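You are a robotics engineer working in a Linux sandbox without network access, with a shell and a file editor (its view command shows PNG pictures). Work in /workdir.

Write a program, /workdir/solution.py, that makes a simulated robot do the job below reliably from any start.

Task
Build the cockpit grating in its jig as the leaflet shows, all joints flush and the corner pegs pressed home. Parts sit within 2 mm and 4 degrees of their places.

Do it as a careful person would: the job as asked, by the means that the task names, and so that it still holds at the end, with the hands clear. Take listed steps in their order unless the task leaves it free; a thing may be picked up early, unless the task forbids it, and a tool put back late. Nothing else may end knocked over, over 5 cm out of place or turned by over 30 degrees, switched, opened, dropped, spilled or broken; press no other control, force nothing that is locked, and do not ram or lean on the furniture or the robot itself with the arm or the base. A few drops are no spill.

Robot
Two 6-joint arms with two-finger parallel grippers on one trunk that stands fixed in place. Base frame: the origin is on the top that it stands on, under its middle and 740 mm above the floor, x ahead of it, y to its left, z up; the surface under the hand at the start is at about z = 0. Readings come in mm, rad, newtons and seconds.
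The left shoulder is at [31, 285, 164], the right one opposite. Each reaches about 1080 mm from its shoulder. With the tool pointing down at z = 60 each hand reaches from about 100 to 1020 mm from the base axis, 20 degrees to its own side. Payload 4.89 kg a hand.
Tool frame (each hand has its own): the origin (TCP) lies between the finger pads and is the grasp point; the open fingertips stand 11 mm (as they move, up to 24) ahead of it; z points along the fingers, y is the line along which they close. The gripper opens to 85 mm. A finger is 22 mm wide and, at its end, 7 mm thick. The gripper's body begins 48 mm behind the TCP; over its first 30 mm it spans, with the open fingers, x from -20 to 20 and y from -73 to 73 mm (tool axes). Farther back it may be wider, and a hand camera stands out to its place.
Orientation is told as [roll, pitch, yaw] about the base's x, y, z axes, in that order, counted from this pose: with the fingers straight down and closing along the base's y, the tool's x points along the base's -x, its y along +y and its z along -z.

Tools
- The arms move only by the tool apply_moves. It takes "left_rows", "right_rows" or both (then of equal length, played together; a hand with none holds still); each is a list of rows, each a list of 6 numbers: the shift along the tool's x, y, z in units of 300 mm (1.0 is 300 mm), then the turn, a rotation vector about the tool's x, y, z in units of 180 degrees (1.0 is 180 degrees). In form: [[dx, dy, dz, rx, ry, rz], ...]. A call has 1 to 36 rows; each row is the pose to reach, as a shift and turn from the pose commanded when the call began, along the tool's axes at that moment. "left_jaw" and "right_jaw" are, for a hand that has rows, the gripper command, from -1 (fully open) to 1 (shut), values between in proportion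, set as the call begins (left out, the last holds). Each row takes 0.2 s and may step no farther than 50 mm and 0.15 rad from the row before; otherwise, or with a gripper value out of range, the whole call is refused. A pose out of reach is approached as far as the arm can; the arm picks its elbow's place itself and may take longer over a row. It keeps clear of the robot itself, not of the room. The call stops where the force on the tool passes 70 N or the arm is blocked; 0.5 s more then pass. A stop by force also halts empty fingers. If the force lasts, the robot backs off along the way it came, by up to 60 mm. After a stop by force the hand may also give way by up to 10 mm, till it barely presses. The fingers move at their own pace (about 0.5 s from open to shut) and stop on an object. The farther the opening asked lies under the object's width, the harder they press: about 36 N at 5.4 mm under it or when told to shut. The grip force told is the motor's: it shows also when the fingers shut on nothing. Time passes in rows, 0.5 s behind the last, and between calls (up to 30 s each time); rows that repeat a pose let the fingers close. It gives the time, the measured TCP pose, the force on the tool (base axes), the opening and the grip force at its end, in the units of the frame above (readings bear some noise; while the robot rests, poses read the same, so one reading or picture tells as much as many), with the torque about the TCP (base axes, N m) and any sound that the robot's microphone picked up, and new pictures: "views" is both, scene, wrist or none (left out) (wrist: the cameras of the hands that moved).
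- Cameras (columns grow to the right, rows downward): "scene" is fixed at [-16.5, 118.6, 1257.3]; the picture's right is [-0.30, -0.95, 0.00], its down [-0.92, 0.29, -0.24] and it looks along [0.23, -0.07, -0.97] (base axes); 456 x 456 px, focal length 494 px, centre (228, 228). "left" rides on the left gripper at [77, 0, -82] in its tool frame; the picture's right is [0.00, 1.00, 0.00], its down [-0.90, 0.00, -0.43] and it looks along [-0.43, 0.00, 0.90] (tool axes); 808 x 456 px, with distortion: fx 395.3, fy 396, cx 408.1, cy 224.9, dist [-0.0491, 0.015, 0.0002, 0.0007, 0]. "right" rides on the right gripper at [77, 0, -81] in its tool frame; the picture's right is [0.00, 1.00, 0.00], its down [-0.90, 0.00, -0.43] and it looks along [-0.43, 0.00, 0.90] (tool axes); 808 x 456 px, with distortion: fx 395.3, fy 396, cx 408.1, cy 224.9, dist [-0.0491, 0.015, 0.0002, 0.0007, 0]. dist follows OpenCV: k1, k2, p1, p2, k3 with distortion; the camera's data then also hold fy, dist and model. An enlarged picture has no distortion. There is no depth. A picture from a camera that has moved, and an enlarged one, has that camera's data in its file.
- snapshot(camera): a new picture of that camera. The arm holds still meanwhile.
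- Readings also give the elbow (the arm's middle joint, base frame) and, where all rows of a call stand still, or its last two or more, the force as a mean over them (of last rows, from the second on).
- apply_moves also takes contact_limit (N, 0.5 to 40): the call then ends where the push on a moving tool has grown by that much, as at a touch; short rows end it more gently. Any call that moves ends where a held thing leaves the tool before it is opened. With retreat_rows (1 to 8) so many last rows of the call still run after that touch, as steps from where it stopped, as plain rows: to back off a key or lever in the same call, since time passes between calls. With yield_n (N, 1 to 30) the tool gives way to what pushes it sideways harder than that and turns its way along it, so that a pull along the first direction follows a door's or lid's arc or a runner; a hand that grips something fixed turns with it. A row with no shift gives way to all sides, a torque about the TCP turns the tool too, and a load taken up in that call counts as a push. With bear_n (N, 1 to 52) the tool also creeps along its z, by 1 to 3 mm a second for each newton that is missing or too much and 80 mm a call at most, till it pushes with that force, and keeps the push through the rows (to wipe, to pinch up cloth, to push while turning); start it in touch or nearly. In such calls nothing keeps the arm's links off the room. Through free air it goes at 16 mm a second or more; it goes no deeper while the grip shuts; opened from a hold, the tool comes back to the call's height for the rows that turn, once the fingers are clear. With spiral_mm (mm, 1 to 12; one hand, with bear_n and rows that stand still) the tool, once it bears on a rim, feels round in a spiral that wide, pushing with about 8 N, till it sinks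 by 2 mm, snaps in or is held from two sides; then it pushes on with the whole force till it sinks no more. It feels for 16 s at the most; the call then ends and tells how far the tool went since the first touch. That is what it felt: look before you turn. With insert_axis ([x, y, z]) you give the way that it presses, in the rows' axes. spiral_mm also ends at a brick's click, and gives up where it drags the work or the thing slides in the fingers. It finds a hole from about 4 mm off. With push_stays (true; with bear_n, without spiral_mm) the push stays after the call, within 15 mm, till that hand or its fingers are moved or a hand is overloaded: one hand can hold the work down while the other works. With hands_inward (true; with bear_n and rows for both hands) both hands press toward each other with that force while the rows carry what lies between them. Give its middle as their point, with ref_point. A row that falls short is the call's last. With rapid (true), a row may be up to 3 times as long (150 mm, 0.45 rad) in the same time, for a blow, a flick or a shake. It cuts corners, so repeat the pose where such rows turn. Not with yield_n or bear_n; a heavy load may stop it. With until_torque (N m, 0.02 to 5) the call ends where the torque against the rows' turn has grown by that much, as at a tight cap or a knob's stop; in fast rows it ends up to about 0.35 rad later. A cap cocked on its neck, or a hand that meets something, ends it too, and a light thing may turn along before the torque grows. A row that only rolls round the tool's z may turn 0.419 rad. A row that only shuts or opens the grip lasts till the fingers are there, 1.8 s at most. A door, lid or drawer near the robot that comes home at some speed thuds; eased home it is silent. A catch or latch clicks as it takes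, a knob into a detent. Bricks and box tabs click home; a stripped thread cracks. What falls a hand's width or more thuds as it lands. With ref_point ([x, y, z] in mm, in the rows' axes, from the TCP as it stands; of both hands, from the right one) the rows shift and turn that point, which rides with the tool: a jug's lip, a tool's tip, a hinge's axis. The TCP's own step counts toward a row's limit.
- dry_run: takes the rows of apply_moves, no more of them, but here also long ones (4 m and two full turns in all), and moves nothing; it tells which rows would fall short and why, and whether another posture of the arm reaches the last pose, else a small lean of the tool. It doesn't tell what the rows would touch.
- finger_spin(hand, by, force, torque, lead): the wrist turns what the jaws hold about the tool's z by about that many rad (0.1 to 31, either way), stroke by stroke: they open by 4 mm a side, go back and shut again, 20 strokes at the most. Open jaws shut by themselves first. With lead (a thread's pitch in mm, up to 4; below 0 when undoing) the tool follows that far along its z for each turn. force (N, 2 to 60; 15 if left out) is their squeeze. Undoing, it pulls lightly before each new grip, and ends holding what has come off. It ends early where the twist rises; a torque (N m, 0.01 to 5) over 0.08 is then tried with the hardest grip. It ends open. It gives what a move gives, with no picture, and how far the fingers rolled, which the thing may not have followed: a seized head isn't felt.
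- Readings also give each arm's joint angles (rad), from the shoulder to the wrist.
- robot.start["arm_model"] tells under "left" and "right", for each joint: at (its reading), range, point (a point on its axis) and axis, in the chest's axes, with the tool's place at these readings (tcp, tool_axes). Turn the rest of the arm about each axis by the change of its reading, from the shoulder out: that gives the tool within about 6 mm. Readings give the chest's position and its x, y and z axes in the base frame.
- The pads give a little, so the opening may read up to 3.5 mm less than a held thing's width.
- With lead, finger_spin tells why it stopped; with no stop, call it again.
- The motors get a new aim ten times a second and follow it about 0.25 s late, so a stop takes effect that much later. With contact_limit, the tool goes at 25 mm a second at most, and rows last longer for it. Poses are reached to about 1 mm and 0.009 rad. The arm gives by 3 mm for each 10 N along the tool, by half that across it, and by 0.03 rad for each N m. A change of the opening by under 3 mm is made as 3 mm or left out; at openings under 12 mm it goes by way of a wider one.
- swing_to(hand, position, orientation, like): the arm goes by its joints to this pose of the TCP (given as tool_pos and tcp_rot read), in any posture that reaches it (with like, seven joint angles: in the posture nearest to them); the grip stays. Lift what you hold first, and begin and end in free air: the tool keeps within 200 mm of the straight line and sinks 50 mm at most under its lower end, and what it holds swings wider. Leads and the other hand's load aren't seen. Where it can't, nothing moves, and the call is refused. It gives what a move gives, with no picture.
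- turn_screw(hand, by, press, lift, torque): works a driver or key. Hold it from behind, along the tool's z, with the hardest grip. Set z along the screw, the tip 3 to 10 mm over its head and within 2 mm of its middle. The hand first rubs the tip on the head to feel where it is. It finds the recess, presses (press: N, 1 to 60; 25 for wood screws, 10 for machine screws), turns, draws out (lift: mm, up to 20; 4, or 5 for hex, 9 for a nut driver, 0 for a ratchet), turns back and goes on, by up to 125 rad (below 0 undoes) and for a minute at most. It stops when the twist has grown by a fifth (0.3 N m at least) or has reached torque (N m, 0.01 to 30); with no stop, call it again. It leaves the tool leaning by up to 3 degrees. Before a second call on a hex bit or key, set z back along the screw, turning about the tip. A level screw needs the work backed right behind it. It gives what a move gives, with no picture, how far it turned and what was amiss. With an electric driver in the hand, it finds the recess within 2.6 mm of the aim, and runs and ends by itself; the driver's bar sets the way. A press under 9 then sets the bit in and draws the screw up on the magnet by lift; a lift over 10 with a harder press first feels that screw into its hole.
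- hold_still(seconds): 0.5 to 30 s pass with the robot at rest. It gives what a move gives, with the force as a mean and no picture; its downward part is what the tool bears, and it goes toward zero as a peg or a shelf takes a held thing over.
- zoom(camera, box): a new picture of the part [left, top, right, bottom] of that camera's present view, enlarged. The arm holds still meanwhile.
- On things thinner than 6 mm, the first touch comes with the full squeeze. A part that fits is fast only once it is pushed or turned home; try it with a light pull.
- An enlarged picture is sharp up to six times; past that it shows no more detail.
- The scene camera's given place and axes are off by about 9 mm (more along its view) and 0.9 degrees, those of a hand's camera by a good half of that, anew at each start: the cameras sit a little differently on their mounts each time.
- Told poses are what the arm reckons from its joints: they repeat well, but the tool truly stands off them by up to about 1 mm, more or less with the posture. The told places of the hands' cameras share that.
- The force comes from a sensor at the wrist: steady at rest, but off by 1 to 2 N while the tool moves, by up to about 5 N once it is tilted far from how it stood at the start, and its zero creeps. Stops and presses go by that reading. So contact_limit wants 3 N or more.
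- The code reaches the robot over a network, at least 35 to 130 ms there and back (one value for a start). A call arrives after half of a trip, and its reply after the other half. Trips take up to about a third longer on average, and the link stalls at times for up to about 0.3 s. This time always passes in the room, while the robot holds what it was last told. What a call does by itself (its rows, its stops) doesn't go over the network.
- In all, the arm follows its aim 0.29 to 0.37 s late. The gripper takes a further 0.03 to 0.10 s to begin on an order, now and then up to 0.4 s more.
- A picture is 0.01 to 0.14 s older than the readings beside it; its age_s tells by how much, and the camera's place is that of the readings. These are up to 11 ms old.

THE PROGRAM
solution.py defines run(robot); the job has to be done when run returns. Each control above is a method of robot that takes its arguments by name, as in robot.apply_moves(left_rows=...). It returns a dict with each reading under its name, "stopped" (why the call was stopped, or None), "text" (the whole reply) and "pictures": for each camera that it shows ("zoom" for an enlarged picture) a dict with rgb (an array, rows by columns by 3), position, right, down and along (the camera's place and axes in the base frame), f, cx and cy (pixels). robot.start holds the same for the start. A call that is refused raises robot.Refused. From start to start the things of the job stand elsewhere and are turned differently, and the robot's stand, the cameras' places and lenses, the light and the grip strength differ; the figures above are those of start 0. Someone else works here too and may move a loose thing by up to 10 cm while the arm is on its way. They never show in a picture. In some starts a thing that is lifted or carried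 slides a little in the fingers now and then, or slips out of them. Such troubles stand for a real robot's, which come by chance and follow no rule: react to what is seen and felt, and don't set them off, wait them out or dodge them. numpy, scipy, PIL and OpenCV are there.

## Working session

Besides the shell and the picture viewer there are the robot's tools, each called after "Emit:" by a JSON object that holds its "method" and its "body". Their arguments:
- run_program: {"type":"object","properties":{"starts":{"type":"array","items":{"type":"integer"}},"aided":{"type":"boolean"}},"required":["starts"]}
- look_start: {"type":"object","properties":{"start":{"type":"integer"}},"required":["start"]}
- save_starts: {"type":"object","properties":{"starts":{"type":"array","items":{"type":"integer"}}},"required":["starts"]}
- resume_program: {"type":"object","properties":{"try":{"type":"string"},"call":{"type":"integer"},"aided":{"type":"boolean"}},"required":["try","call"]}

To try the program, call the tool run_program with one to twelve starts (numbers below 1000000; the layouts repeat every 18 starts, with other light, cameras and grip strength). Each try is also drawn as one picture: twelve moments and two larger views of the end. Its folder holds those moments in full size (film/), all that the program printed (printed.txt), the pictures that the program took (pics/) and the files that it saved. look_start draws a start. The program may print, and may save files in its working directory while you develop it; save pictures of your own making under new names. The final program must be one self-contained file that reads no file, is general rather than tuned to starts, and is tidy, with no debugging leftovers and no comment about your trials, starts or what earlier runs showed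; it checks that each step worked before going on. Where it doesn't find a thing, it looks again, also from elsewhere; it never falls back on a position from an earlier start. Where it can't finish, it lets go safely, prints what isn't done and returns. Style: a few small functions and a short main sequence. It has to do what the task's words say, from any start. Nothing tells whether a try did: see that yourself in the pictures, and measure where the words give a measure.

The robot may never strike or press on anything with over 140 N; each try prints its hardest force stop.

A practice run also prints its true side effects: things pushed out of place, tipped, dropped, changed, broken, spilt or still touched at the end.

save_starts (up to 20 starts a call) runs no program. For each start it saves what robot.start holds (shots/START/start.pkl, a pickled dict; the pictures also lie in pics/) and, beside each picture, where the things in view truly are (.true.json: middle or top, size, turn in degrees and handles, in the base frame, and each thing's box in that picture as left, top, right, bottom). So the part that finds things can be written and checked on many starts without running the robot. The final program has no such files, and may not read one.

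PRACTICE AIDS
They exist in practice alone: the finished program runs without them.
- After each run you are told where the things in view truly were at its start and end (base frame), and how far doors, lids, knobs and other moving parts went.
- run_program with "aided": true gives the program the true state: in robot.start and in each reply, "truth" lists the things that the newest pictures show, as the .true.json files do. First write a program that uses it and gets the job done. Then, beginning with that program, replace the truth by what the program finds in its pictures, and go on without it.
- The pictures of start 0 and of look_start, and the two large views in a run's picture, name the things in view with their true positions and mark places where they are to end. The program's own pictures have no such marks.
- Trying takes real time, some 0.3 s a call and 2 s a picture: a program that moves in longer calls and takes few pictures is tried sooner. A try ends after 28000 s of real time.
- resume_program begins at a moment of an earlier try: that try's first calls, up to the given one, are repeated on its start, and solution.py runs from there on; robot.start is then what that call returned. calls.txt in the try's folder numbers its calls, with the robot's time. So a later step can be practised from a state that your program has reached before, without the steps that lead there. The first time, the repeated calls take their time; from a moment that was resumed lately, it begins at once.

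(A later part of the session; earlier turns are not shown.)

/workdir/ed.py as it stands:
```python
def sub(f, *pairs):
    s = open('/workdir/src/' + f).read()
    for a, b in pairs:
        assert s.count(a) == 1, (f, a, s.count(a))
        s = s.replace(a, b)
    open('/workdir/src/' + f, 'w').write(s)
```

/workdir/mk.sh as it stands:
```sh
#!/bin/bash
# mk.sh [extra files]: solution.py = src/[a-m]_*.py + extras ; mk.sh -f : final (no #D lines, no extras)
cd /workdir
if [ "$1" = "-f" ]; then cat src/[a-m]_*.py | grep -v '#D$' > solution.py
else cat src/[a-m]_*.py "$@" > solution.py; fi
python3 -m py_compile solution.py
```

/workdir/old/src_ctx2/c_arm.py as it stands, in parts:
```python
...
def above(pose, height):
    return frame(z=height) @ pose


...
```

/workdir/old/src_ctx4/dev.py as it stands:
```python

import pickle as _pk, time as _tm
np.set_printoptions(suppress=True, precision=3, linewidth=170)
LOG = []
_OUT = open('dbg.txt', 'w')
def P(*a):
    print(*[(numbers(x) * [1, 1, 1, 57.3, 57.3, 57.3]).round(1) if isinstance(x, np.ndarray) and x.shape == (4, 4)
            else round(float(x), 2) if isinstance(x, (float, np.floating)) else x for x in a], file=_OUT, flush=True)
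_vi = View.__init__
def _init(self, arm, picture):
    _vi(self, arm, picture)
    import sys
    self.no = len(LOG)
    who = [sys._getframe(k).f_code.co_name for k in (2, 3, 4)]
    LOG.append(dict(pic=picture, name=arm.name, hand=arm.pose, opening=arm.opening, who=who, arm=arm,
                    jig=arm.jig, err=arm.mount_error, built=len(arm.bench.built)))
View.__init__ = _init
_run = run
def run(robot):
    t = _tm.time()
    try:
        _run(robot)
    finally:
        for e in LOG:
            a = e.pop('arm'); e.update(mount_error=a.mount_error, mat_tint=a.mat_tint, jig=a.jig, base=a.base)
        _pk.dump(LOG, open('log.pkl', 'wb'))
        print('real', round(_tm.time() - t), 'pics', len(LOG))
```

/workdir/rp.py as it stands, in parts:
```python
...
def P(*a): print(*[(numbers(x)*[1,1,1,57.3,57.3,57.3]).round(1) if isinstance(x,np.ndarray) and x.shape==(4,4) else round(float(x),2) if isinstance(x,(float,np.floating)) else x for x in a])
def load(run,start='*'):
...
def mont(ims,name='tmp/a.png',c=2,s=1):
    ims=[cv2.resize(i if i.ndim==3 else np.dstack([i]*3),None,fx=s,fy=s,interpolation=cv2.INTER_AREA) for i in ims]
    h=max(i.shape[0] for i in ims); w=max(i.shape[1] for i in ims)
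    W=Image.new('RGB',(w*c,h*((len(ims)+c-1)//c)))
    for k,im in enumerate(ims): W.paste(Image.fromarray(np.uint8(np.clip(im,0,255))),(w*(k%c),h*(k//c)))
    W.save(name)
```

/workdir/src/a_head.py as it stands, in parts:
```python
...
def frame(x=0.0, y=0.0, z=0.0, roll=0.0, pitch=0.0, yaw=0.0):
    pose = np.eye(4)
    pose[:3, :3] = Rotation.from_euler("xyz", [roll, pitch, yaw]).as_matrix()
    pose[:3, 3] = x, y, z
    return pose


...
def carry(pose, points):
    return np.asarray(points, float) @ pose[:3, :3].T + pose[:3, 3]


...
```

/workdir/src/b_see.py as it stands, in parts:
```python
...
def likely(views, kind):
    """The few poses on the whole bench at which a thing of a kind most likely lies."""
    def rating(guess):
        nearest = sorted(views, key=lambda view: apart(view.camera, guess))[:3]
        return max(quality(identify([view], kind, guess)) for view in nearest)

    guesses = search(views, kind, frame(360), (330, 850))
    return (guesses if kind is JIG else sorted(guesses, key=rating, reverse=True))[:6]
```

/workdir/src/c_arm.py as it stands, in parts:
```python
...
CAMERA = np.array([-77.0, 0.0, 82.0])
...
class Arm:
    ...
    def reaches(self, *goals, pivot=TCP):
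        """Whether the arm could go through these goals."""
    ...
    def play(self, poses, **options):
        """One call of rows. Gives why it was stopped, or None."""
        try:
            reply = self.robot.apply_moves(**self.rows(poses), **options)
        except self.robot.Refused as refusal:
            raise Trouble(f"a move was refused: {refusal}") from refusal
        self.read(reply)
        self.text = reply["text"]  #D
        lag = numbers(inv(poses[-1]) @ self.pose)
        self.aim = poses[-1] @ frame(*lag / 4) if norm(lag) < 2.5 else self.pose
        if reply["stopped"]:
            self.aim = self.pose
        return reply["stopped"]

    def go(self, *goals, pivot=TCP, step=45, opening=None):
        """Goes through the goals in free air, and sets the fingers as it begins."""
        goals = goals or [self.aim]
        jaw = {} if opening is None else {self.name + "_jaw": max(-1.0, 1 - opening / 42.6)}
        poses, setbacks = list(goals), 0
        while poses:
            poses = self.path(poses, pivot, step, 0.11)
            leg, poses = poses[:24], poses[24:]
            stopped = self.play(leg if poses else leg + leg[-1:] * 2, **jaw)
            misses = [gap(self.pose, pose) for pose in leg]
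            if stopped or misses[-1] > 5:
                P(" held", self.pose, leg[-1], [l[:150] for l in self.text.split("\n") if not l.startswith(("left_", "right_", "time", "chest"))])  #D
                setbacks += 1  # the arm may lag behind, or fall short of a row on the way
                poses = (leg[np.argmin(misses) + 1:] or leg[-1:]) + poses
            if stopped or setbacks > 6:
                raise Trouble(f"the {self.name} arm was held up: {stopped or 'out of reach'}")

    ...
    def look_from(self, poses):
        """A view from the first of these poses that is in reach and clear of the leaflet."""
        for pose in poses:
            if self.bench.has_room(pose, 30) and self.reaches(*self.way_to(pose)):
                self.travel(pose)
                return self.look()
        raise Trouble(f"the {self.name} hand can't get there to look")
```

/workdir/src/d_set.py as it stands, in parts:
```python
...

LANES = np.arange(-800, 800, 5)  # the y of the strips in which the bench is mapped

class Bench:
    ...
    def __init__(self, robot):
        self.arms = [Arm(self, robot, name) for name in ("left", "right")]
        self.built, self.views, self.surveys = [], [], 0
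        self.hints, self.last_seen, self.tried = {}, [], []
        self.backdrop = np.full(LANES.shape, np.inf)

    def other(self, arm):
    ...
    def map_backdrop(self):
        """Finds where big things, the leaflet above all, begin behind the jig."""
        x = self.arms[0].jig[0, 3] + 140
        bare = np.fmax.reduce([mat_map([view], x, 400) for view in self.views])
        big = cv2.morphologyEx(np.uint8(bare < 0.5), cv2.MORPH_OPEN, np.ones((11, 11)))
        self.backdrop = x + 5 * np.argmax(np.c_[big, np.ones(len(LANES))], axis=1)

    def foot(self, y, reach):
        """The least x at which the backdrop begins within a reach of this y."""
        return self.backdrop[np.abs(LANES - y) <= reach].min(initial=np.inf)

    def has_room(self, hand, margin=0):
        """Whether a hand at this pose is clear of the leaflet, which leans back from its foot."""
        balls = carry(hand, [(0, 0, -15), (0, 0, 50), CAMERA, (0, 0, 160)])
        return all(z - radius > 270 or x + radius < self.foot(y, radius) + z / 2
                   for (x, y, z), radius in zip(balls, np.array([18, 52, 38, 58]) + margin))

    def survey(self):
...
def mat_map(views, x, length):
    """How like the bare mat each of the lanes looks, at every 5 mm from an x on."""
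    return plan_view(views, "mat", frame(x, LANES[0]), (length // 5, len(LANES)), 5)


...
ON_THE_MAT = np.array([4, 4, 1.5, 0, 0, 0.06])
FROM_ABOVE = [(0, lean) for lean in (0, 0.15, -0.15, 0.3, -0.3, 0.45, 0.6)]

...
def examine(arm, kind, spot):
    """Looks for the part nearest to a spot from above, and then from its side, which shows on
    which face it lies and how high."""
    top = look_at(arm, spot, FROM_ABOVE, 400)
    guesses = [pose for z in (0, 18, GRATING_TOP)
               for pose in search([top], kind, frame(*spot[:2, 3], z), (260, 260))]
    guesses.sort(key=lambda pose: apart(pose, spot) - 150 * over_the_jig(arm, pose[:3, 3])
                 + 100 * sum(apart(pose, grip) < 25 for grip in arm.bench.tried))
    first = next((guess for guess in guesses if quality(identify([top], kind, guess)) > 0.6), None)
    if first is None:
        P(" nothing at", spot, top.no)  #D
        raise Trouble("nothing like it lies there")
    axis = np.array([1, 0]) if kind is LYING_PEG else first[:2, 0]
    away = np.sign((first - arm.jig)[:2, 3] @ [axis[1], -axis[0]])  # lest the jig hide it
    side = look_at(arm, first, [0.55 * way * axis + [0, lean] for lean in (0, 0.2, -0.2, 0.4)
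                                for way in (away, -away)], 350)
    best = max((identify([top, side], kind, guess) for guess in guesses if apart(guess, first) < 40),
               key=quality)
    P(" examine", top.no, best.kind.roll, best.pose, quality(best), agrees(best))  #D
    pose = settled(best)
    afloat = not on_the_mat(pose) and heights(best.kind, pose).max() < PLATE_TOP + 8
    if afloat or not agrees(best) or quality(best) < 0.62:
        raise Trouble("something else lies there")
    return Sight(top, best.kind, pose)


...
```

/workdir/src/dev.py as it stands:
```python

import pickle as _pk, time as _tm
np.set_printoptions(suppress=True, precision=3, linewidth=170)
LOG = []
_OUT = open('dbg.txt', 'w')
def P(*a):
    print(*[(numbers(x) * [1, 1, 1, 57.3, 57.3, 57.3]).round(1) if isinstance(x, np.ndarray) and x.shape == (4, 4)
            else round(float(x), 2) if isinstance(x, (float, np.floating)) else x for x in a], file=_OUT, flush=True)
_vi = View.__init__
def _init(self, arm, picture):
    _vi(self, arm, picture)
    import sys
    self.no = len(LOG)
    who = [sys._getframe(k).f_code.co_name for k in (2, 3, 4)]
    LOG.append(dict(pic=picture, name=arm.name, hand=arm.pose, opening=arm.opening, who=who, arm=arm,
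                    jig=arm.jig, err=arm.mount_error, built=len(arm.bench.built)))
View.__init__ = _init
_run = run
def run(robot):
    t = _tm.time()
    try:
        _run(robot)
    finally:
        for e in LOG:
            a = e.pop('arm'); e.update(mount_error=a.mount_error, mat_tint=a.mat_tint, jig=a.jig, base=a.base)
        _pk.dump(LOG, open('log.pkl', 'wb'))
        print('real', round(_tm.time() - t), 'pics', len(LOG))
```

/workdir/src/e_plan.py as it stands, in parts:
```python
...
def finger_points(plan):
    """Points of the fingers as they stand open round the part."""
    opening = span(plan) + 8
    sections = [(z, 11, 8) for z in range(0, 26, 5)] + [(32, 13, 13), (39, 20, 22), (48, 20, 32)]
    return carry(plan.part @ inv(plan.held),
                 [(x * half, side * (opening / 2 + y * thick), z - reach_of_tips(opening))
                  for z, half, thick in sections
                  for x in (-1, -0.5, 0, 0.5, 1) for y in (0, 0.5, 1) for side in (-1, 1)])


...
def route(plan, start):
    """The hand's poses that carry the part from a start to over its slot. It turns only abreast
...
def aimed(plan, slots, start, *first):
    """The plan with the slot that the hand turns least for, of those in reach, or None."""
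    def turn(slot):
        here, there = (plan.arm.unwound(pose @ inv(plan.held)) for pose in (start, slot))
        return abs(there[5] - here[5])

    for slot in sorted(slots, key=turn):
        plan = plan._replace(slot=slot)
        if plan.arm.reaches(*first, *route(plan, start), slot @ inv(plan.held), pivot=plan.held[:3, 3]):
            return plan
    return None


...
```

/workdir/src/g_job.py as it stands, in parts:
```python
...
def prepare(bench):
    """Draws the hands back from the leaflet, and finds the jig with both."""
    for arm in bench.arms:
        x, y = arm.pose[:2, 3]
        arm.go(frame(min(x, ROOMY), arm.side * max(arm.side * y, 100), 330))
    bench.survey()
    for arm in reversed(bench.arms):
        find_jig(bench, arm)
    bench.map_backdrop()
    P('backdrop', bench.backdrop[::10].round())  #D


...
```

```bash
cd /workdir && sed -n 188,224p runs/045_start8/dbg.txt | cut -c1-420; sed -n 275,295p runs/045_start17/dbg.txt | cut -c1-170
```

```text
  dry left  row 11, 12 (row 11: joint 3 at its end (1 is at the shoulder); short by 23.0 mm and 0.017 rad; another posture of the arm 
  dry left  row 11, 12 (row 11: joint 3 at its end (1 is at the shoulder); short by 26.0 mm and 0.017 rad; another posture of the arm 
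  dry left  row 11, 12 (row 11: joint 3 at its end (1 is at the shoulder); short by 25.0 mm and 0.035 rad; another posture of the arm 
  dry left  row 11, 12 (row 11: joint 3 at its end (1 is at the shoulder); short by 25.0 mm and 0.017 rad; another posture of the arm 
  dry right : row 8 (row 8: the arm would meet the robot's body; short by 21.0 mm and 0.0 rad; no clear posture reaches the last pose f
  dry left  row 11, 12 (row 11: joint 3 at its end (1 is at the shoulder); short by 25.0 mm and 0.07 rad; another posture of the arm r
  dry left  row 11, 12 (row 11: joint 3 at its end (1 is at the shoulder); short by 26.0 mm and 0.07 rad; another posture of the arm r
  dry left  row 11, 12 (row 11: joint 3 at its end (1 is at the shoulder); short by 23.0 mm and 0.07 rad; another posture of the arm r
 plan right [ 291.7 -451.4    0.     0.     0.    97. ] [ 0.   0.4 -1.6] doubt 0.0 slot [345.  317.3  27.2   0.   22.9  90. ]
 hover [ 0.4 -0.5 -0.1  0.   0.  -1.6] 0.9 True 75
 sunk [ 0.2 -0.1 -0.1 -0.   0.   0. ]
 grip 31.9 [-0.4  0.7 -0.1]
 held [343.2 332.6 121.5  -0.1  22.6  90.2] [ 370.5 -325.7  365.9    0.     9.3    2.8] ['right hand out of reach, approached as far as the arm can: row 1 (row 1: joint 3 at its end (1 is at the shoulder); short by 12.0 mm and 0.0 rad)', "right joints allow a turn about the tool's z of: [3.491, -2.618]"]
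 held [342.8 331.5 132.8  -0.2  22.2  90.1] [ 370.5 -325.7  365.9    0.     9.3    2.8] ['right hand out of reach, approached as far as the arm can: row 1 (row 1: joint 3 at its end (1 is at the shoulder); short by 12.0 mm and 0.0 rad)', "right joints allow a turn about the tool's z of: [3.491, -2.618]"]
 held [342.4 330.7 136.3  -0.3  22.1  90.1] [ 380.2 -367.   376.3    0.     8.5   -2.7] ['right hand out of reach, approached as far as the arm can: row 1 (row 1: joint 3 at its end (1 is at the shoulder); short by 30.0 mm and 0.017 rad)', "right joints allow a turn about the tool's z of: [3.491, -2.443]"]
 held [342.6 329.8 141.2  -0.3  22.1  90.1] [ 380.2 -367.   376.3    0.     8.5   -2.7] ['right hand out of reach, approached as far as the arm can: row 1 (row 1: joint 3 at its end (1 is at the shoulder); short by 27.0 mm and 0.017 rad)', "right joints allow a turn about the tool's z of: [3.491, -2.443]"]
 held [342.4 329.4 145.2  -0.3  22.   90.1] [ 380.2 -367.   376.3    0.     8.5   -2.7] ['right hand out of reach, approached as far as the arm can: row 1 (row 1: joint 3 at its end (1 is at the shoulder); short by 25.0 mm and 0.017 rad)', "right joints allow a turn about the tool's z of: [3.491, -2.443]"]
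 held [342.1 328.4 149.6  -0.4  21.9  90.1] [ 380.2 -367.   376.3    0.     8.5   -2.7] ['right hand out of reach, approached as far as the arm can: row 1 (row 1: joint 3 at its end (1 is at the shoulder); short by 24.0 mm and 0.017 rad)', "right joints allow a turn about the tool's z of: [3.491, -2.443]"]
 held [341.7 328.  153.1  -0.4  21.8  90.1] [ 380.2 -367.   376.3    0.     8.5   -2.7] ['right hand out of reach, approached as far as the arm can: row 1 (row 1: joint 3 at its end (1 is at the shoulder); short by 22.0 mm and 0.017 rad)', "right joints allow a turn about the tool's z of: [3.491, -2.443]"]
  dry right : row 1, 2, 3, 4 (row 1: joint 3 at its end (1 is at the shoulder); short by 36.0 mm and 0.0 rad; no clear posture reaches 
  dry right : row 1, 2, 3, 4 (row 1: joint 3 at its end (1 is at the shoulder); short by 36.0 mm and 0.0 rad; no clear posture reaches 
  dry right : row 1, 2, 3 (row 1: joint 3 at its end (1 is at the shoulder); short by 36.0 mm and 0.0 rad; another posture of the arm r
  dry right : row 1, 2, 3, 4, 5 (row 1: joint 3 at its end (1 is at the shoulder); short by 36.0 mm and 0.0 rad; no clear posture reach
  dry right : row 1, 2 (row 1: joint 3 at its end (1 is at the shoulder); short by 36.0 mm and 0.0 rad; another posture of the arm reac
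 hints corner peg [ 292. -452.] [ 621. -136.] [ 526. -104.] [ 238. -283.] [ 658. -540.] [ 687. -494.]
  dry right : row 1 (row 1: joint 3 at its end (1 is at the shoulder); short by 36.0 mm and 0.0 rad; another posture of the arm reaches
  dry right : row 1 (row 1: joint 3 at its end (1 is at the shoulder); short by 36.0 mm and 0.0 rad; another posture of the arm reaches
  dry right : row 1 (row 1: joint 3 at its end (1 is at the shoulder); short by 36.0 mm and 0.0 rad; another posture of the arm reaches
  dry right : row 1 (row 1: joint 3 at its end (1 is at the shoulder); short by 36.0 mm and 0.0 rad; another posture of the arm reaches
  dry right : row 1 (row 1: joint 3 at its end (1 is at the shoulder); short by 36.0 mm and 0.0 rad; another posture of the arm reaches
  dry right : row 1 (row 1: joint 3 at its end (1 is at the shoulder); short by 36.0 mm and 0.0 rad; another posture of the arm reaches
  dry right : row 1 (row 1: joint 3 at its end (1 is at the shoulder); short by 36.0 mm and 0.0 rad; another posture of the arm reaches
 held [341.1 325.8 164.7  -0.6  21.4  90. ] [ 380.7 -369.6  376.3   -0.1    8.1   -2.7] ['right hand out of reach, approached as far as the arm can: row 1 (row 1: joint 3 at its end (1 is at the shoulder); short by 13.0 mm and 0.0 rad)', "right joints allow a turn about the tool's z of: [3.491, -2.443]"]
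 held [340.6 324.9 168.9  -0.6  21.3  90. ] [ 389.9 -410.7  386.7   -0.1    7.3   -8.2] ['right hand out of reach, approached as far as the arm can: row 1 (row 1: joint 3 at its end (1 is at the shoulder); short by 31.0 mm and 0.017 rad)', "right joints allow a turn about the tool's z of: [3.491, -2.443]"]
  dry left  row 12, 13 (row 12: joint 3 at its end (1 is at the shoulder); short by 114.0 mm and 0.087 rad; no clear posture reaches t
  dry left  row 12, 13 (row 12: joint 3 at its end (1 is at the shoulder); short by 137.0 mm and 0.105 rad; no clear posture reaches t
  dry left  row 11, 12 (row 11: joint 3 at its end (1 is at the shoulder); short by 90.0 mm and 0.07 rad; no clear posture reaches the
 examine 116 1 [ 659.5 -374.8   -0.5   -0.7    0.3   62.7] 0.81 True
 plan right [ 659.5 -374.8    0.     0.     0.    62.7] [-11.   0.   0.] doubt 0.08 slot [395.6  65.5  99.8   0.  -45.   90. ]
 hover [ 1.1  0.4 -1.5  0.   0.   0. ] 0.86 True 118
 sunk [ 0.   0.3 -0.2  0.  -0.1 -0. ]
 grip 10.0 [ 0.4  0.7 -0.2]
 inhand [-0.9 -0.1 -0.1  0.   0.   0.1] 0.68 False 14 119
 meet [396.3  65.8 115.3   0.  -44.9  89.7] [396.2 107.9 129.9 -45.2   0.2  -0.2] [ 0.6 -0.9 -0.8]
 grip 10.0 [ 0.5 -0.4 -0.2]
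 inhand [ 0.5 -0.1  0.4 -0.   0.2 -0. ] 0.66 True 14 120
 above [-0.026 -0.028 22.041]
 stuck [ 0.274 -0.328  5.441] [-1.4  1.7  8.5]
 home [ 0.274 -0.528 -4.159] [-0.6  4.4 21.2] True
 held [ 309.  -275.    93.9    0.1   -0.2   -0.2] [ 309.5 -275.7  104.6    0.    -0.7   -0.2] ["left joints allow a turn about the tool's z of: [4.014, -1.92]", 'hardest 
 press -0.18
  bear -1.28 [-2.5  1.2 31.5] False
 held [ 310.1 -275.    78.4    0.2    0.1   -0.2] [ 310.4 -275.3   95.2    0.     0.    -0.2] ["left joints allow a turn about the tool's z of: [4.014, -1.92]", 'hardest 
```

```bash
cd /workdir && python3 - <<'E'
from rp import *
V=load(45,17)
mont([V[79].rgb,V[81].rgb,V[77].rgb,V[78].rgb])
E
```

```text
(no output)
```

View /workdir/tmp/a.png

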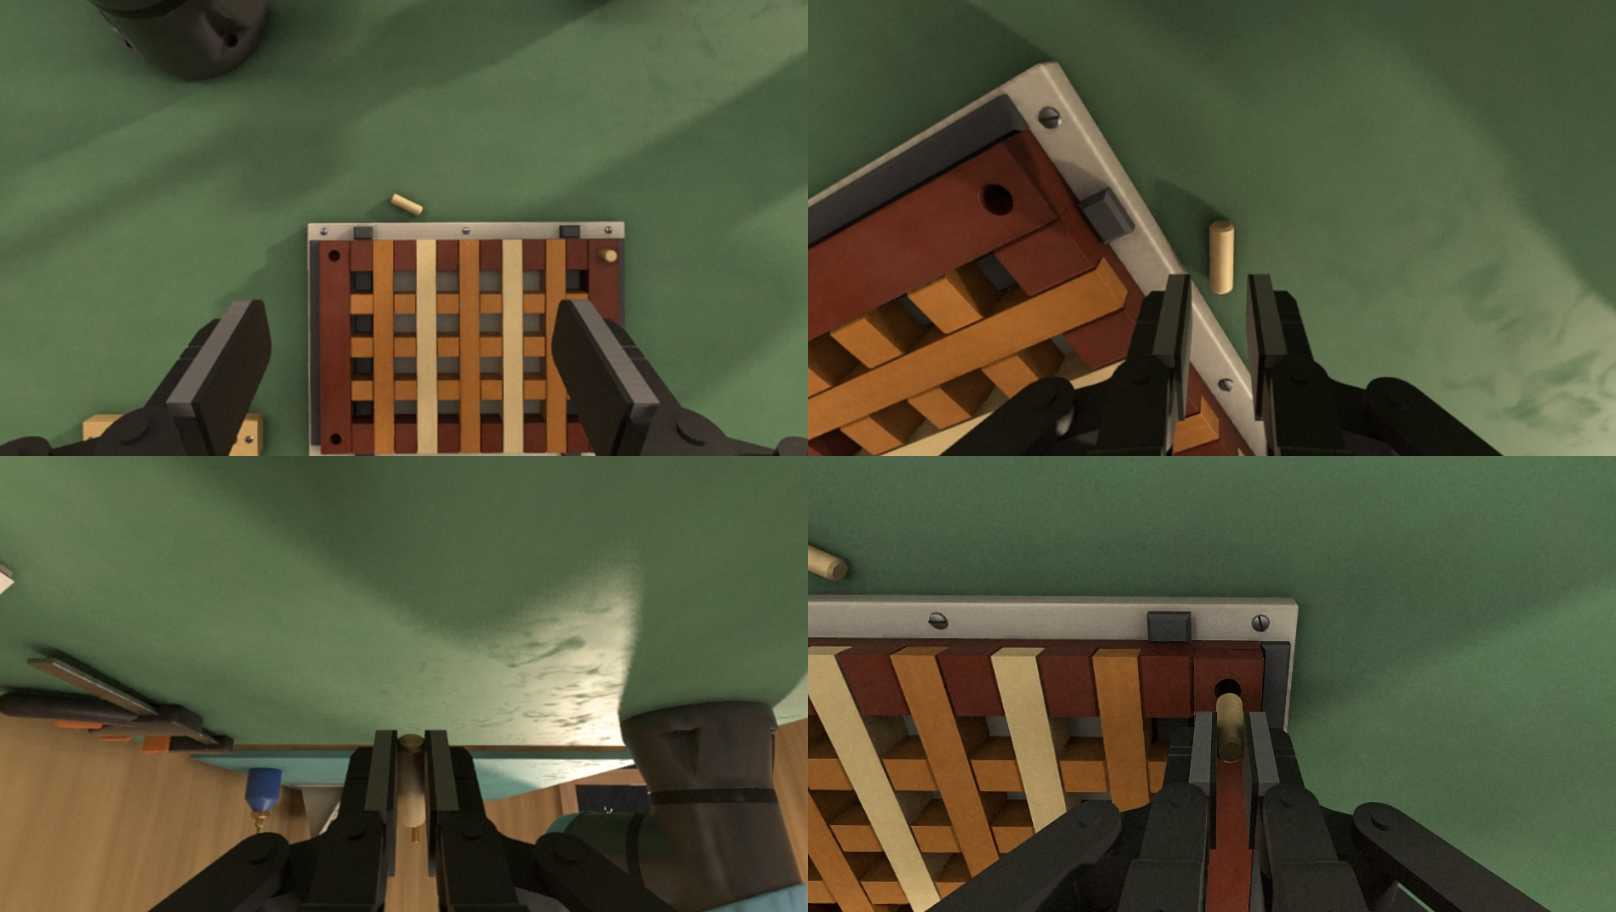

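```bash
cd /workdir && cp -r src old/src_ctx5 && python3 - <<'E'
from ed import sub
sub('d_set.py',
 ("LANES = np.arange(-800, 800, 5)", "LANES = np.arange(-900, 900, 5)"),
 ('''        """Finds where big things, the leaflet above all, begin behind the jig."""''',
  '''        """Finds where big things begin behind the jig: the leaflet, and in most lanes the wall."""'''),
 ('''        self.backdrop = np.full(LANES.shape, np.inf)
''','''        self.backdrop, self.wall = np.full(LANES.shape, np.inf), np.inf
'''),
 ('''        self.backdrop = x + 5 * np.argmax(np.c_[big, np.ones(len(LANES))], axis=1)
''','''        self.backdrop = x + 5 * np.argmax(np.c_[big, np.ones(len(LANES))], axis=1)
        self.wall = np.percentile(self.backdrop, 70)
'''),
 ('''        """Whether a hand at this pose is clear of the leaflet, which leans back from its foot."""
        balls = carry(hand, [(0, 0, -15), (0, 0, 50), CAMERA, (0, 0, 160)])
        return all(z - radius > 270 or x + radius < self.foot(y, radius) + z / 2
                   for (x, y, z), radius in zip(balls, np.array([18, 52, 38, 58]) + margin))
''','''        """Whether a hand and its wrist are clear of the wall, and of the leaflet that leans back."""
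        balls = carry(hand, [(0, 0, -15), (0, 0, 50), CAMERA, (0, 0, 160), (0, 0, 270)])
        return all(x + radius < self.wall
                   and (z - radius > 270 or x + radius < self.foot(y, radius) + z / 2)
                   for (x, y, z), radius in zip(balls, np.array([18, 52, 38, 58, 65]) + margin))
'''),
 ("for lean in (0, 0.2, -0.2, 0.4)", "for lean in (0, 0.2, -0.2, 0.4, -0.4)"),
 ("(0, 0.15, -0.15, 0.3, -0.3, 0.45, 0.6)", "(0, 0.15, -0.15, 0.3, -0.3, 0.45, -0.45, 0.6)"),
)
sub('b_see.py', ("(330, 850))", "(350, 890))"), ("frame(360), ", "frame(380), "))
sub('e_plan.py',
 ('''    sections = [(z, 11, 8) for z in range(0, 26, 5)] + [(32, 13, 13), (39, 20, 22), (48, 20, 32)]
''','''    sections = [(0, 11, 8), (4, 11, 8), *[(z, 11, 13) for z in range(8, 36, 5)], (39, 20, 24), (48, 20, 32)]
'''),
 ('''        plan = plan._replace(slot=slot)
        if plan.arm.reaches(*first, *route(plan, start), slot @ inv(plan.held), pivot=plan.held[:3, 3]):
''','''        plan, end = plan._replace(slot=slot), slot @ inv(plan.held)
        if plan.arm.reaches(*first, *route(plan, start), end, above(end, 170), pivot=plan.held[:3, 3]):
'''))
sub('c_arm.py',
 ('''                P(" held", self.pose,''','''                if stopped or misses[-1] > 20 or "leant" in self.text: P(" held", self.pose,'''),
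 ('''        self.text = reply["text"]  #D
''','''        self.text = reply["text"]  #D
        if "leant" in self.text: P("TROUBLE LEANT", self.pose, [l for l in self.text.split("\\n") if "leant" in l])  #D
'''),
 ("clear of the leaflet.\"\"\"\n        for pose in poses:", "has room.\"\"\"\n        for pose in poses:"))
sub('g_job.py', ("P('backdrop', bench.backdrop[::10].round())", "P('backdrop', bench.wall)"))
E
grep -n "in reach and" src/c_arm.py; ./mk.sh src/dev.py; python3 - <<'E'
from rp import *
for s in (8,13,14,15,16,17):
    V=load(45,s); vs=[v for v in V if 'survey' in v.who or '<listcomp>' in v.who][:8]
    x=V[-1].arm.jig[0,3]+140
    bare = np.fmax.reduce([mat_map([view], x, 400) for view in vs])
    big = cv2.morphologyEx(np.uint8(bare < 0.5), cv2.MORPH_OPEN, np.ones((11, 11)))
    b=x + 5 * np.argmax(np.c_[big, np.ones(len(LANES))], axis=1)
    print(s,len(vs),np.percentile(b,[40,50,60,70,80,90,95,100]).round())
E
```

```text
158:        """A view from the first of these poses that is in reach and has room."""
8 8 [564. 790. 790. 790. 790. 790. 815. 885.]
13 8 [655. 827. 840. 840. 840. 840. 840. 860.]
14 8 [649. 815. 840. 840. 840. 840. 840. 935.]
15 8 [655. 802. 840. 840. 840. 840. 840. 935.]
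16 8 [655. 807. 840. 840. 840. 840. 840. 935.]
17 8 [840. 840. 840. 840. 840. 840. 935. 935.]
```

```bash
cd /workdir && sed -i 's/np.percentile(self.backdrop, 70)/np.percentile(self.backdrop, 75)/' src/d_set.py && ./mk.sh src/dev.py
```

```text
(no output)
```

Emit:
{"method": "run_program", "body": {"starts": [8,17,0,1,2,3]}}

```text
start 8: the program ran to its end; ended at 1278 s after 735 calls; force stops 0; side effects: none; picture: runs/046_start8/film.png
truly, at the start (base frame, mm): long frame rail middle [309.0, 339.0, 10.0], turned -4.0 degrees; long frame rail middle [313.0, 430.0, 10.0], turned 1.0 degrees; long batten middle [103.0, 139.0, 10.0], turned 86.0 degrees; long batten middle [320.0, 471.0, 10.0], turned 0.0 degrees; long batten middle [394.0, 539.0, 10.0], turned -14.0 degrees; short frame rail middle [195.0, 55.0, 10.0], turned -84.0 degrees; short frame rail middle [235.0, -86.0, 10.0], turned -1.0 degrees; short batten middle [295.0, -150.0, 10.0], turned -2.0 degrees; ash batten middle [295.0, -193.0, 10.0], turned 1.0 degrees; short batten middle [285.0, -240.0, 10.0], turned 1.0 degrees; ash batten middle [58.0, -198.0, 10.0], turned 81.0 degrees; short batten middle [279.0, -366.0, 10.0], turned 6.0 degrees; corner peg middle [621.0, -134.0, 5.0], turned -13.0 degrees; corner peg middle [237.0, -282.0, 5.0], turned 121.0 degrees; corner peg middle [291.0, -451.0, 5.0], turned -178.0 degrees; corner peg middle [523.0, -103.0, 5.0], turned 101.0 degrees
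truly, at the end (base frame, mm): long frame rail middle [430.0, 100.0, 25.0], turned -90.0 degrees; long frame rail middle [260.0, 100.0, 25.0], turned -90.0 degrees; long batten middle [385.0, 100.0, 25.0], turned 90.0 degrees; long batten middle [305.0, 100.0, 25.0], turned -90.0 degrees; long batten middle [345.0, 100.0, 25.0], turned -90.0 degrees; short frame rail middle [346.0, -25.0, 25.0], turned 0.0 degrees; short frame rail middle [345.0, 225.0, 25.0], turned 0.0 degrees; short batten middle [345.0, 100.0, 25.0], turned 0.0 degrees; ash batten middle [345.0, 140.0, 25.0], turned 0.0 degrees; short batten middle [345.0, 20.0, 25.0], turned 0.0 degrees; ash batten middle [345.0, 60.0, 25.0], turned -180.0 degrees; short batten middle [345.0, 180.0, 25.0], turned 0.0 degrees; corner peg middle [261.0, -25.0, 33.0], turned -99.0 degrees
long batten: the fingers did not close on it
The grating is built.
real 513 pics 99

start 17: the program ran to its end; ended at 1275 s after 712 calls; force stops 0; side effects: none; picture: runs/046_start17/film.png
truly, at the start (base frame, mm): long frame rail middle [228.0, 39.0, 10.0], turned 3.0 degrees; long frame rail middle [375.0, 111.0, 10.0], turned 1.0 degrees; long batten middle [320.0, 184.0, 10.0], turned -5.0 degrees; long batten middle [391.0, 346.0, 10.0], turned 20.0 degrees; long batten middle [290.0, 251.0, 10.0], turned -1.0 degrees; short frame rail middle [161.0, -215.0, 10.0], turned -62.0 degrees; short frame rail middle [336.0, -339.0, 10.0], turned 8.0 degrees; short batten middle [343.0, -401.0, 10.0], turned -6.0 degrees; ash batten middle [309.0, -453.0, 10.0], turned 3.0 degrees; short batten middle [318.0, -504.0, 10.0], turned 3.0 degrees; ash batten middle [231.0, -569.0, 10.0],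 turned -13.0 degrees; short batten middle [307.0, -691.0, 10.0], turned -136.0 degrees; corner peg middle [262.0, -208.0, 5.0], turned 154.0 degrees; corner peg middle [542.0, -365.0, 5.0], turned 99.0 degrees; corner peg middle [557.0, -510.0, 5.0], turned -123.0 degrees; corner peg middle [659.0, -376.0, 5.0], turned 154.0 degrees
truly, at the end (base frame, mm): long frame rail middle [480.0, -150.0, 25.0], turned 90.0 degrees; long frame rail middle [310.0, -150.0, 25.0], turned 90.0 degrees; long batten middle [395.0, -150.0, 25.0], turned -90.0 degrees; long batten middle [435.0, -150.0, 25.0], turned 90.0 degrees; long batten middle [355.0, -150.0, 25.0], turned 90.0 degrees; short frame rail middle [396.0, -275.0, 25.0], turned 0.0 degrees; short frame rail middle [396.0, -25.0, 25.0], turned 0.0 degrees; short batten middle [395.0, -150.0, 25.0], turned 0.0 degrees; ash batten middle [395.0, -190.0, 25.0], turned -180.0 degrees; short batten middle [395.0, -70.0, 25.0], turned 0.0 degrees; ash batten middle [395.0, -110.0, 25.0], turned -180.0 degrees; short batten middle [395.0, -230.0, 25.0], turned -180.0 degrees; corner peg middle [310.0, -275.0, 33.0], turned -98.0 degrees
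corner peg: it is no longer where it was seen
The grating is built.
real 508 pics 103

start 0: the program ran to its end; ended at 1219 s after 656 calls; force stops 0; side effects: none; picture: runs/046_start0/film.png
truly, at the start (base frame, mm): long frame rail middle [436.0, 243.0, 10.0], turned -1.0 degrees; long frame rail middle [424.0, 316.0, 10.0], turned 177.0 degrees; long batten middle [334.0, 369.0, 10.0], turned 2.0 degrees; long batten middle [365.0, 440.0, 10.0], turned 5.0 degrees; short frame rail middle [217.0, 53.0, 10.0], turned -89.0 degrees; short frame rail middle [336.0, -141.0, 10.0], turned -3.0 degrees; short batten middle [551.0, -37.0, 10.0], turned 87.0 degrees; ash batten middle [327.0, -219.0, 10.0], turned 17.0 degrees; short batten middle [96.0, -146.0, 10.0], turned 53.0 degrees; ash batten middle [259.0, -442.0, 10.0], turned 39.0 degrees; short batten middle [449.0, -441.0, 10.0], turned 37.0 degrees; corner peg middle [341.0, -296.0, 5.0], turned 104.0 degrees; corner peg middle [589.0, -209.0, 5.0], turned 51.0 degrees; corner peg middle [632.0, -248.0, 5.0], turned -88.0 degrees; corner peg middle [625.0, -289.0, 5.0], turned -132.0 degrees; leaflet middle [699.0, 74.0, 133.0], turned -93.0 degrees
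truly, at the end (base frame, mm): long frame rail middle [310.0, 50.0, 25.0], turned -90.0 degrees; long frame rail middle [480.0, 50.0, 25.0], turned 90.0 degrees; long batten middle [355.0, 50.0, 25.0], turned -90.0 degrees; long batten middle [395.0, 50.0, 25.0], turned -90.0 degrees; long batten middle [435.0, 50.0, 25.0], turned 90.0 degrees; short frame rail middle [396.0, -75.0, 25.0], turned 0.0 degrees; short frame rail middle [396.0, 175.0, 25.0], turned 0.0 degrees; short batten middle [395.0, -30.0, 25.0], turned 0.0 degrees; ash batten middle [395.0, 90.0, 25.0], turned 0.0 degrees; short batten middle [395.0, 50.0, 25.0], turned 0.0 degrees; ash batten middle [395.0, 10.0, 25.0], turned 0.0 degrees; short batten middle [395.0, 130.0, 25.0], turned 0.0 degrees; corner peg middle [311.0, -75.0, 33.0], turned -99.0 degrees
The grating is built.
real 487 pics 87

start 1: the program ran to its end; ended at 1254 s after 702 calls; force stops 0; side effects: none; picture: runs/046_start1/film.png
truly, at the start (base frame, mm): long frame rail middle [349.0, 318.0, 10.0], turned 174.0 degrees; long frame rail middle [434.0, 381.0, 10.0], turned 179.0 degrees; long batten middle [391.0, 459.0, 10.0], turned 4.0 degrees; long batten middle [400.0, 590.0, 10.0], turned 173.0 degrees; long batten middle [407.0, 512.0, 10.0], turned 3.0 degrees; short frame rail middle [236.0, 94.0, 10.0], turned -100.0 degrees; short frame rail middle [374.0, -83.0, 10.0], turned 8.0 degrees; short batten middle [270.0, -162.0, 10.0], turned 2.0 degrees; ash batten middle [330.0, -203.0, 10.0], turned 0.0 degrees; short batten middle [353.0, -253.0, 10.0], turned 0.0 degrees; ash batten middle [287.0, -293.0, 10.0], turned -1.0 degrees; short batten middle [468.0, -423.0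, 10.0], turned 82.0 degrees; corner peg middle [138.0, -84.0, 5.0], turned 86.0 degrees; corner peg middle [601.0, -254.0, 5.0], turned 27.0 degrees; corner peg middle [386.0, -402.0, 5.0], turned 106.0 degrees; corner peg middle [573.0, -193.0, 5.0], turned -50.0 degrees
truly, at the end (base frame, mm): long frame rail middle [310.0, 100.0, 25.0], turned 90.0 degrees; long frame rail middle [480.0, 100.0, 25.0], turned 90.0 degrees; long batten middle [435.0, 100.0, 25.0], turned 90.0 degrees; long batten middle [355.0, 100.0, 25.0], turned 90.0 degrees; long batten middle [395.0, 100.0, 25.0], turned 90.0 degrees; short frame rail middle [396.0, 225.0, 25.0], turned 180.0 degrees; short frame rail middle [396.0, -25.0, 25.0], turned 0.0 degrees; short batten middle [395.0, 180.0, 25.0], turned 0.0 degrees; ash batten middle [395.0, 60.0, 25.0], turned 0.0 degrees; short batten middle [395.0, 20.0, 25.0], turned 0.0 degrees; ash batten middle [395.0, 140.0, 25.0], turned 0.0 degrees; short batten middle [395.0, 100.0, 25.0], turned 0.0 degrees; corner peg middle [311.0, -25.0, 33.0], turned -97.0 degrees
The grating is built.
real 499 pics 101

start 2: the program ran to its end; ended at 1255 s after 717 calls; force stops 0; side effects: none; picture: runs/046_start2/film.png
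truly, at the start (base frame, mm): long frame rail middle [361.0, 269.0, 10.0], turned 0.0 degrees; long frame rail middle [374.0, 340.0, 10.0], turned -3.0 degrees; long batten middle [382.0, 551.0, 10.0], turned 2.0 degrees; long batten middle [451.0, 408.0, 10.0], turned 6.0 degrees; long batten middle [321.0, 469.0, 10.0], turned -6.0 degrees; short frame rail middle [165.0, 201.0, 10.0], turned -93.0 degrees; short frame rail middle [607.0, -232.0, 10.0], turned -96.0 degrees; short batten middle [307.0, -200.0, 10.0], turned 3.0 degrees; ash batten middle [252.0, -275.0, 10.0], turned -2.0 degrees; short batten middle [194.0, -131.0, 10.0], turned 3.0 degrees; ash batten middle [331.0, -346.0, 10.0], turned -3.0 degrees; short batten middle [318.0, -394.0, 10.0], turned 2.0 degrees; corner peg middle [532.0, -113.0, 5.0], turned -120.0 degrees; corner peg middle [409.0, -305.0, 5.0], turned -81.0 degrees; corner peg middle [405.0, -148.0, 5.0], turned 114.0 degrees; corner peg middle [182.0, -329.0, 5.0], turned -174.0 degrees
truly, at the end (base frame, mm): long frame rail middle [310.0, 50.0, 25.0], turned 90.0 degrees; long frame rail middle [480.0, 50.0, 25.0], turned -90.0 degrees; long batten middle [355.0, 50.0, 25.0], turned 90.0 degrees; long batten middle [395.0, 50.0, 25.0], turned 90.0 degrees; long batten middle [435.0, 50.0, 25.0], turned -90.0 degrees; short frame rail middle [396.0, -75.0, 25.0], turned -180.0 degrees; short frame rail middle [396.0, 175.0, 25.0], turned -180.0 degrees; short batten middle [395.0, 130.0, 25.0], turned 0.0 degrees; ash batten middle [395.0, 10.0, 25.0], turned 0.0 degrees; short batten middle [395.0, -30.0, 25.0], turned 0.0 degrees; ash batten middle [395.0, 90.0, 25.0], turned 0.0 degrees; short batten middle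 [395.0, 50.0, 25.0], turned 180.0 degrees; corner peg middle [310.0, -75.0, 33.0], turned -85.0 degrees
The grating is built.
real 505 pics 98

start 3: the program ran to its end; ended at 1357 s after 740 calls; force stops 0; side effects: none; picture: runs/046_start3/film.png
truly, at the start (base frame, mm): long frame rail middle [310.0, 446.0, 10.0], turned 9.0 degrees; long frame rail middle [275.0, 527.0, 10.0], turned -1.0 degrees; long batten middle [392.0, 577.0, 10.0], turned -3.0 degrees; long batten middle [394.0, 634.0, 10.0], turned -3.0 degrees; long batten middle [257.0, 777.0, 10.0], turned -4.0 degrees; short frame rail middle [168.0, 237.0, 10.0], turned 77.0 degrees; short frame rail middle [351.0, 49.0, 10.0], turned -4.0 degrees; short batten middle [352.0, -46.0, 10.0], turned 4.0 degrees; ash batten middle [179.0, -197.0, 10.0], turned 6.0 degrees; short batten middle [257.0, -97.0, 10.0], turned -173.0 degrees; ash batten middle [264.0, -150.0, 10.0], turned 0.0 degrees; short batten middle [476.0, -209.0, 10.0], turned 170.0 degrees; corner peg middle [425.0, -100.0, 5.0], turned -101.0 degrees; corner peg middle [505.0, -155.0, 5.0], turned -72.0 degrees; corner peg middle [213.0, 83.0, 5.0], turned -137.0 degrees; corner peg middle [559.0, -153.0, 5.0], turned -80.0 degrees
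truly, at the end (base frame, mm): long frame rail middle [480.0, 250.0, 25.0], turned -90.0 degrees; long frame rail middle [310.0, 250.0, 25.0], turned -90.0 degrees; long batten middle [395.0, 250.0, 25.0], turned -90.0 degrees; long batten middle [355.0, 250.0, 25.0], turned -90.0 degrees; long batten middle [435.0, 250.0, 25.0], turned -90.0 degrees; short frame rail middle [395.0, 375.0, 25.0], turned 0.0 degrees; short frame rail middle [396.0, 125.0, 25.0], turned 0.0 degrees; short batten middle [395.0, 250.0, 25.0], turned 0.0 degrees; ash batten middle [395.0, 290.0, 25.0], turned 0.0 degrees; short batten middle [395.0, 170.0, 25.0], turned -180.0 degrees; ash batten middle [395.0, 210.0, 25.0], turned 0.0 degrees; short batten middle [395.0, 330.0, 25.0], turned -180.0 degrees; corner peg middle [310.0, 125.0, 33.0], turned -83.0 degrees
corner peg: the left arm was held up: stopped in row 4 (left hand): the held thing left the tool; the commanded pose is now the measured one
The grating is built.
real 517 pics 102
```

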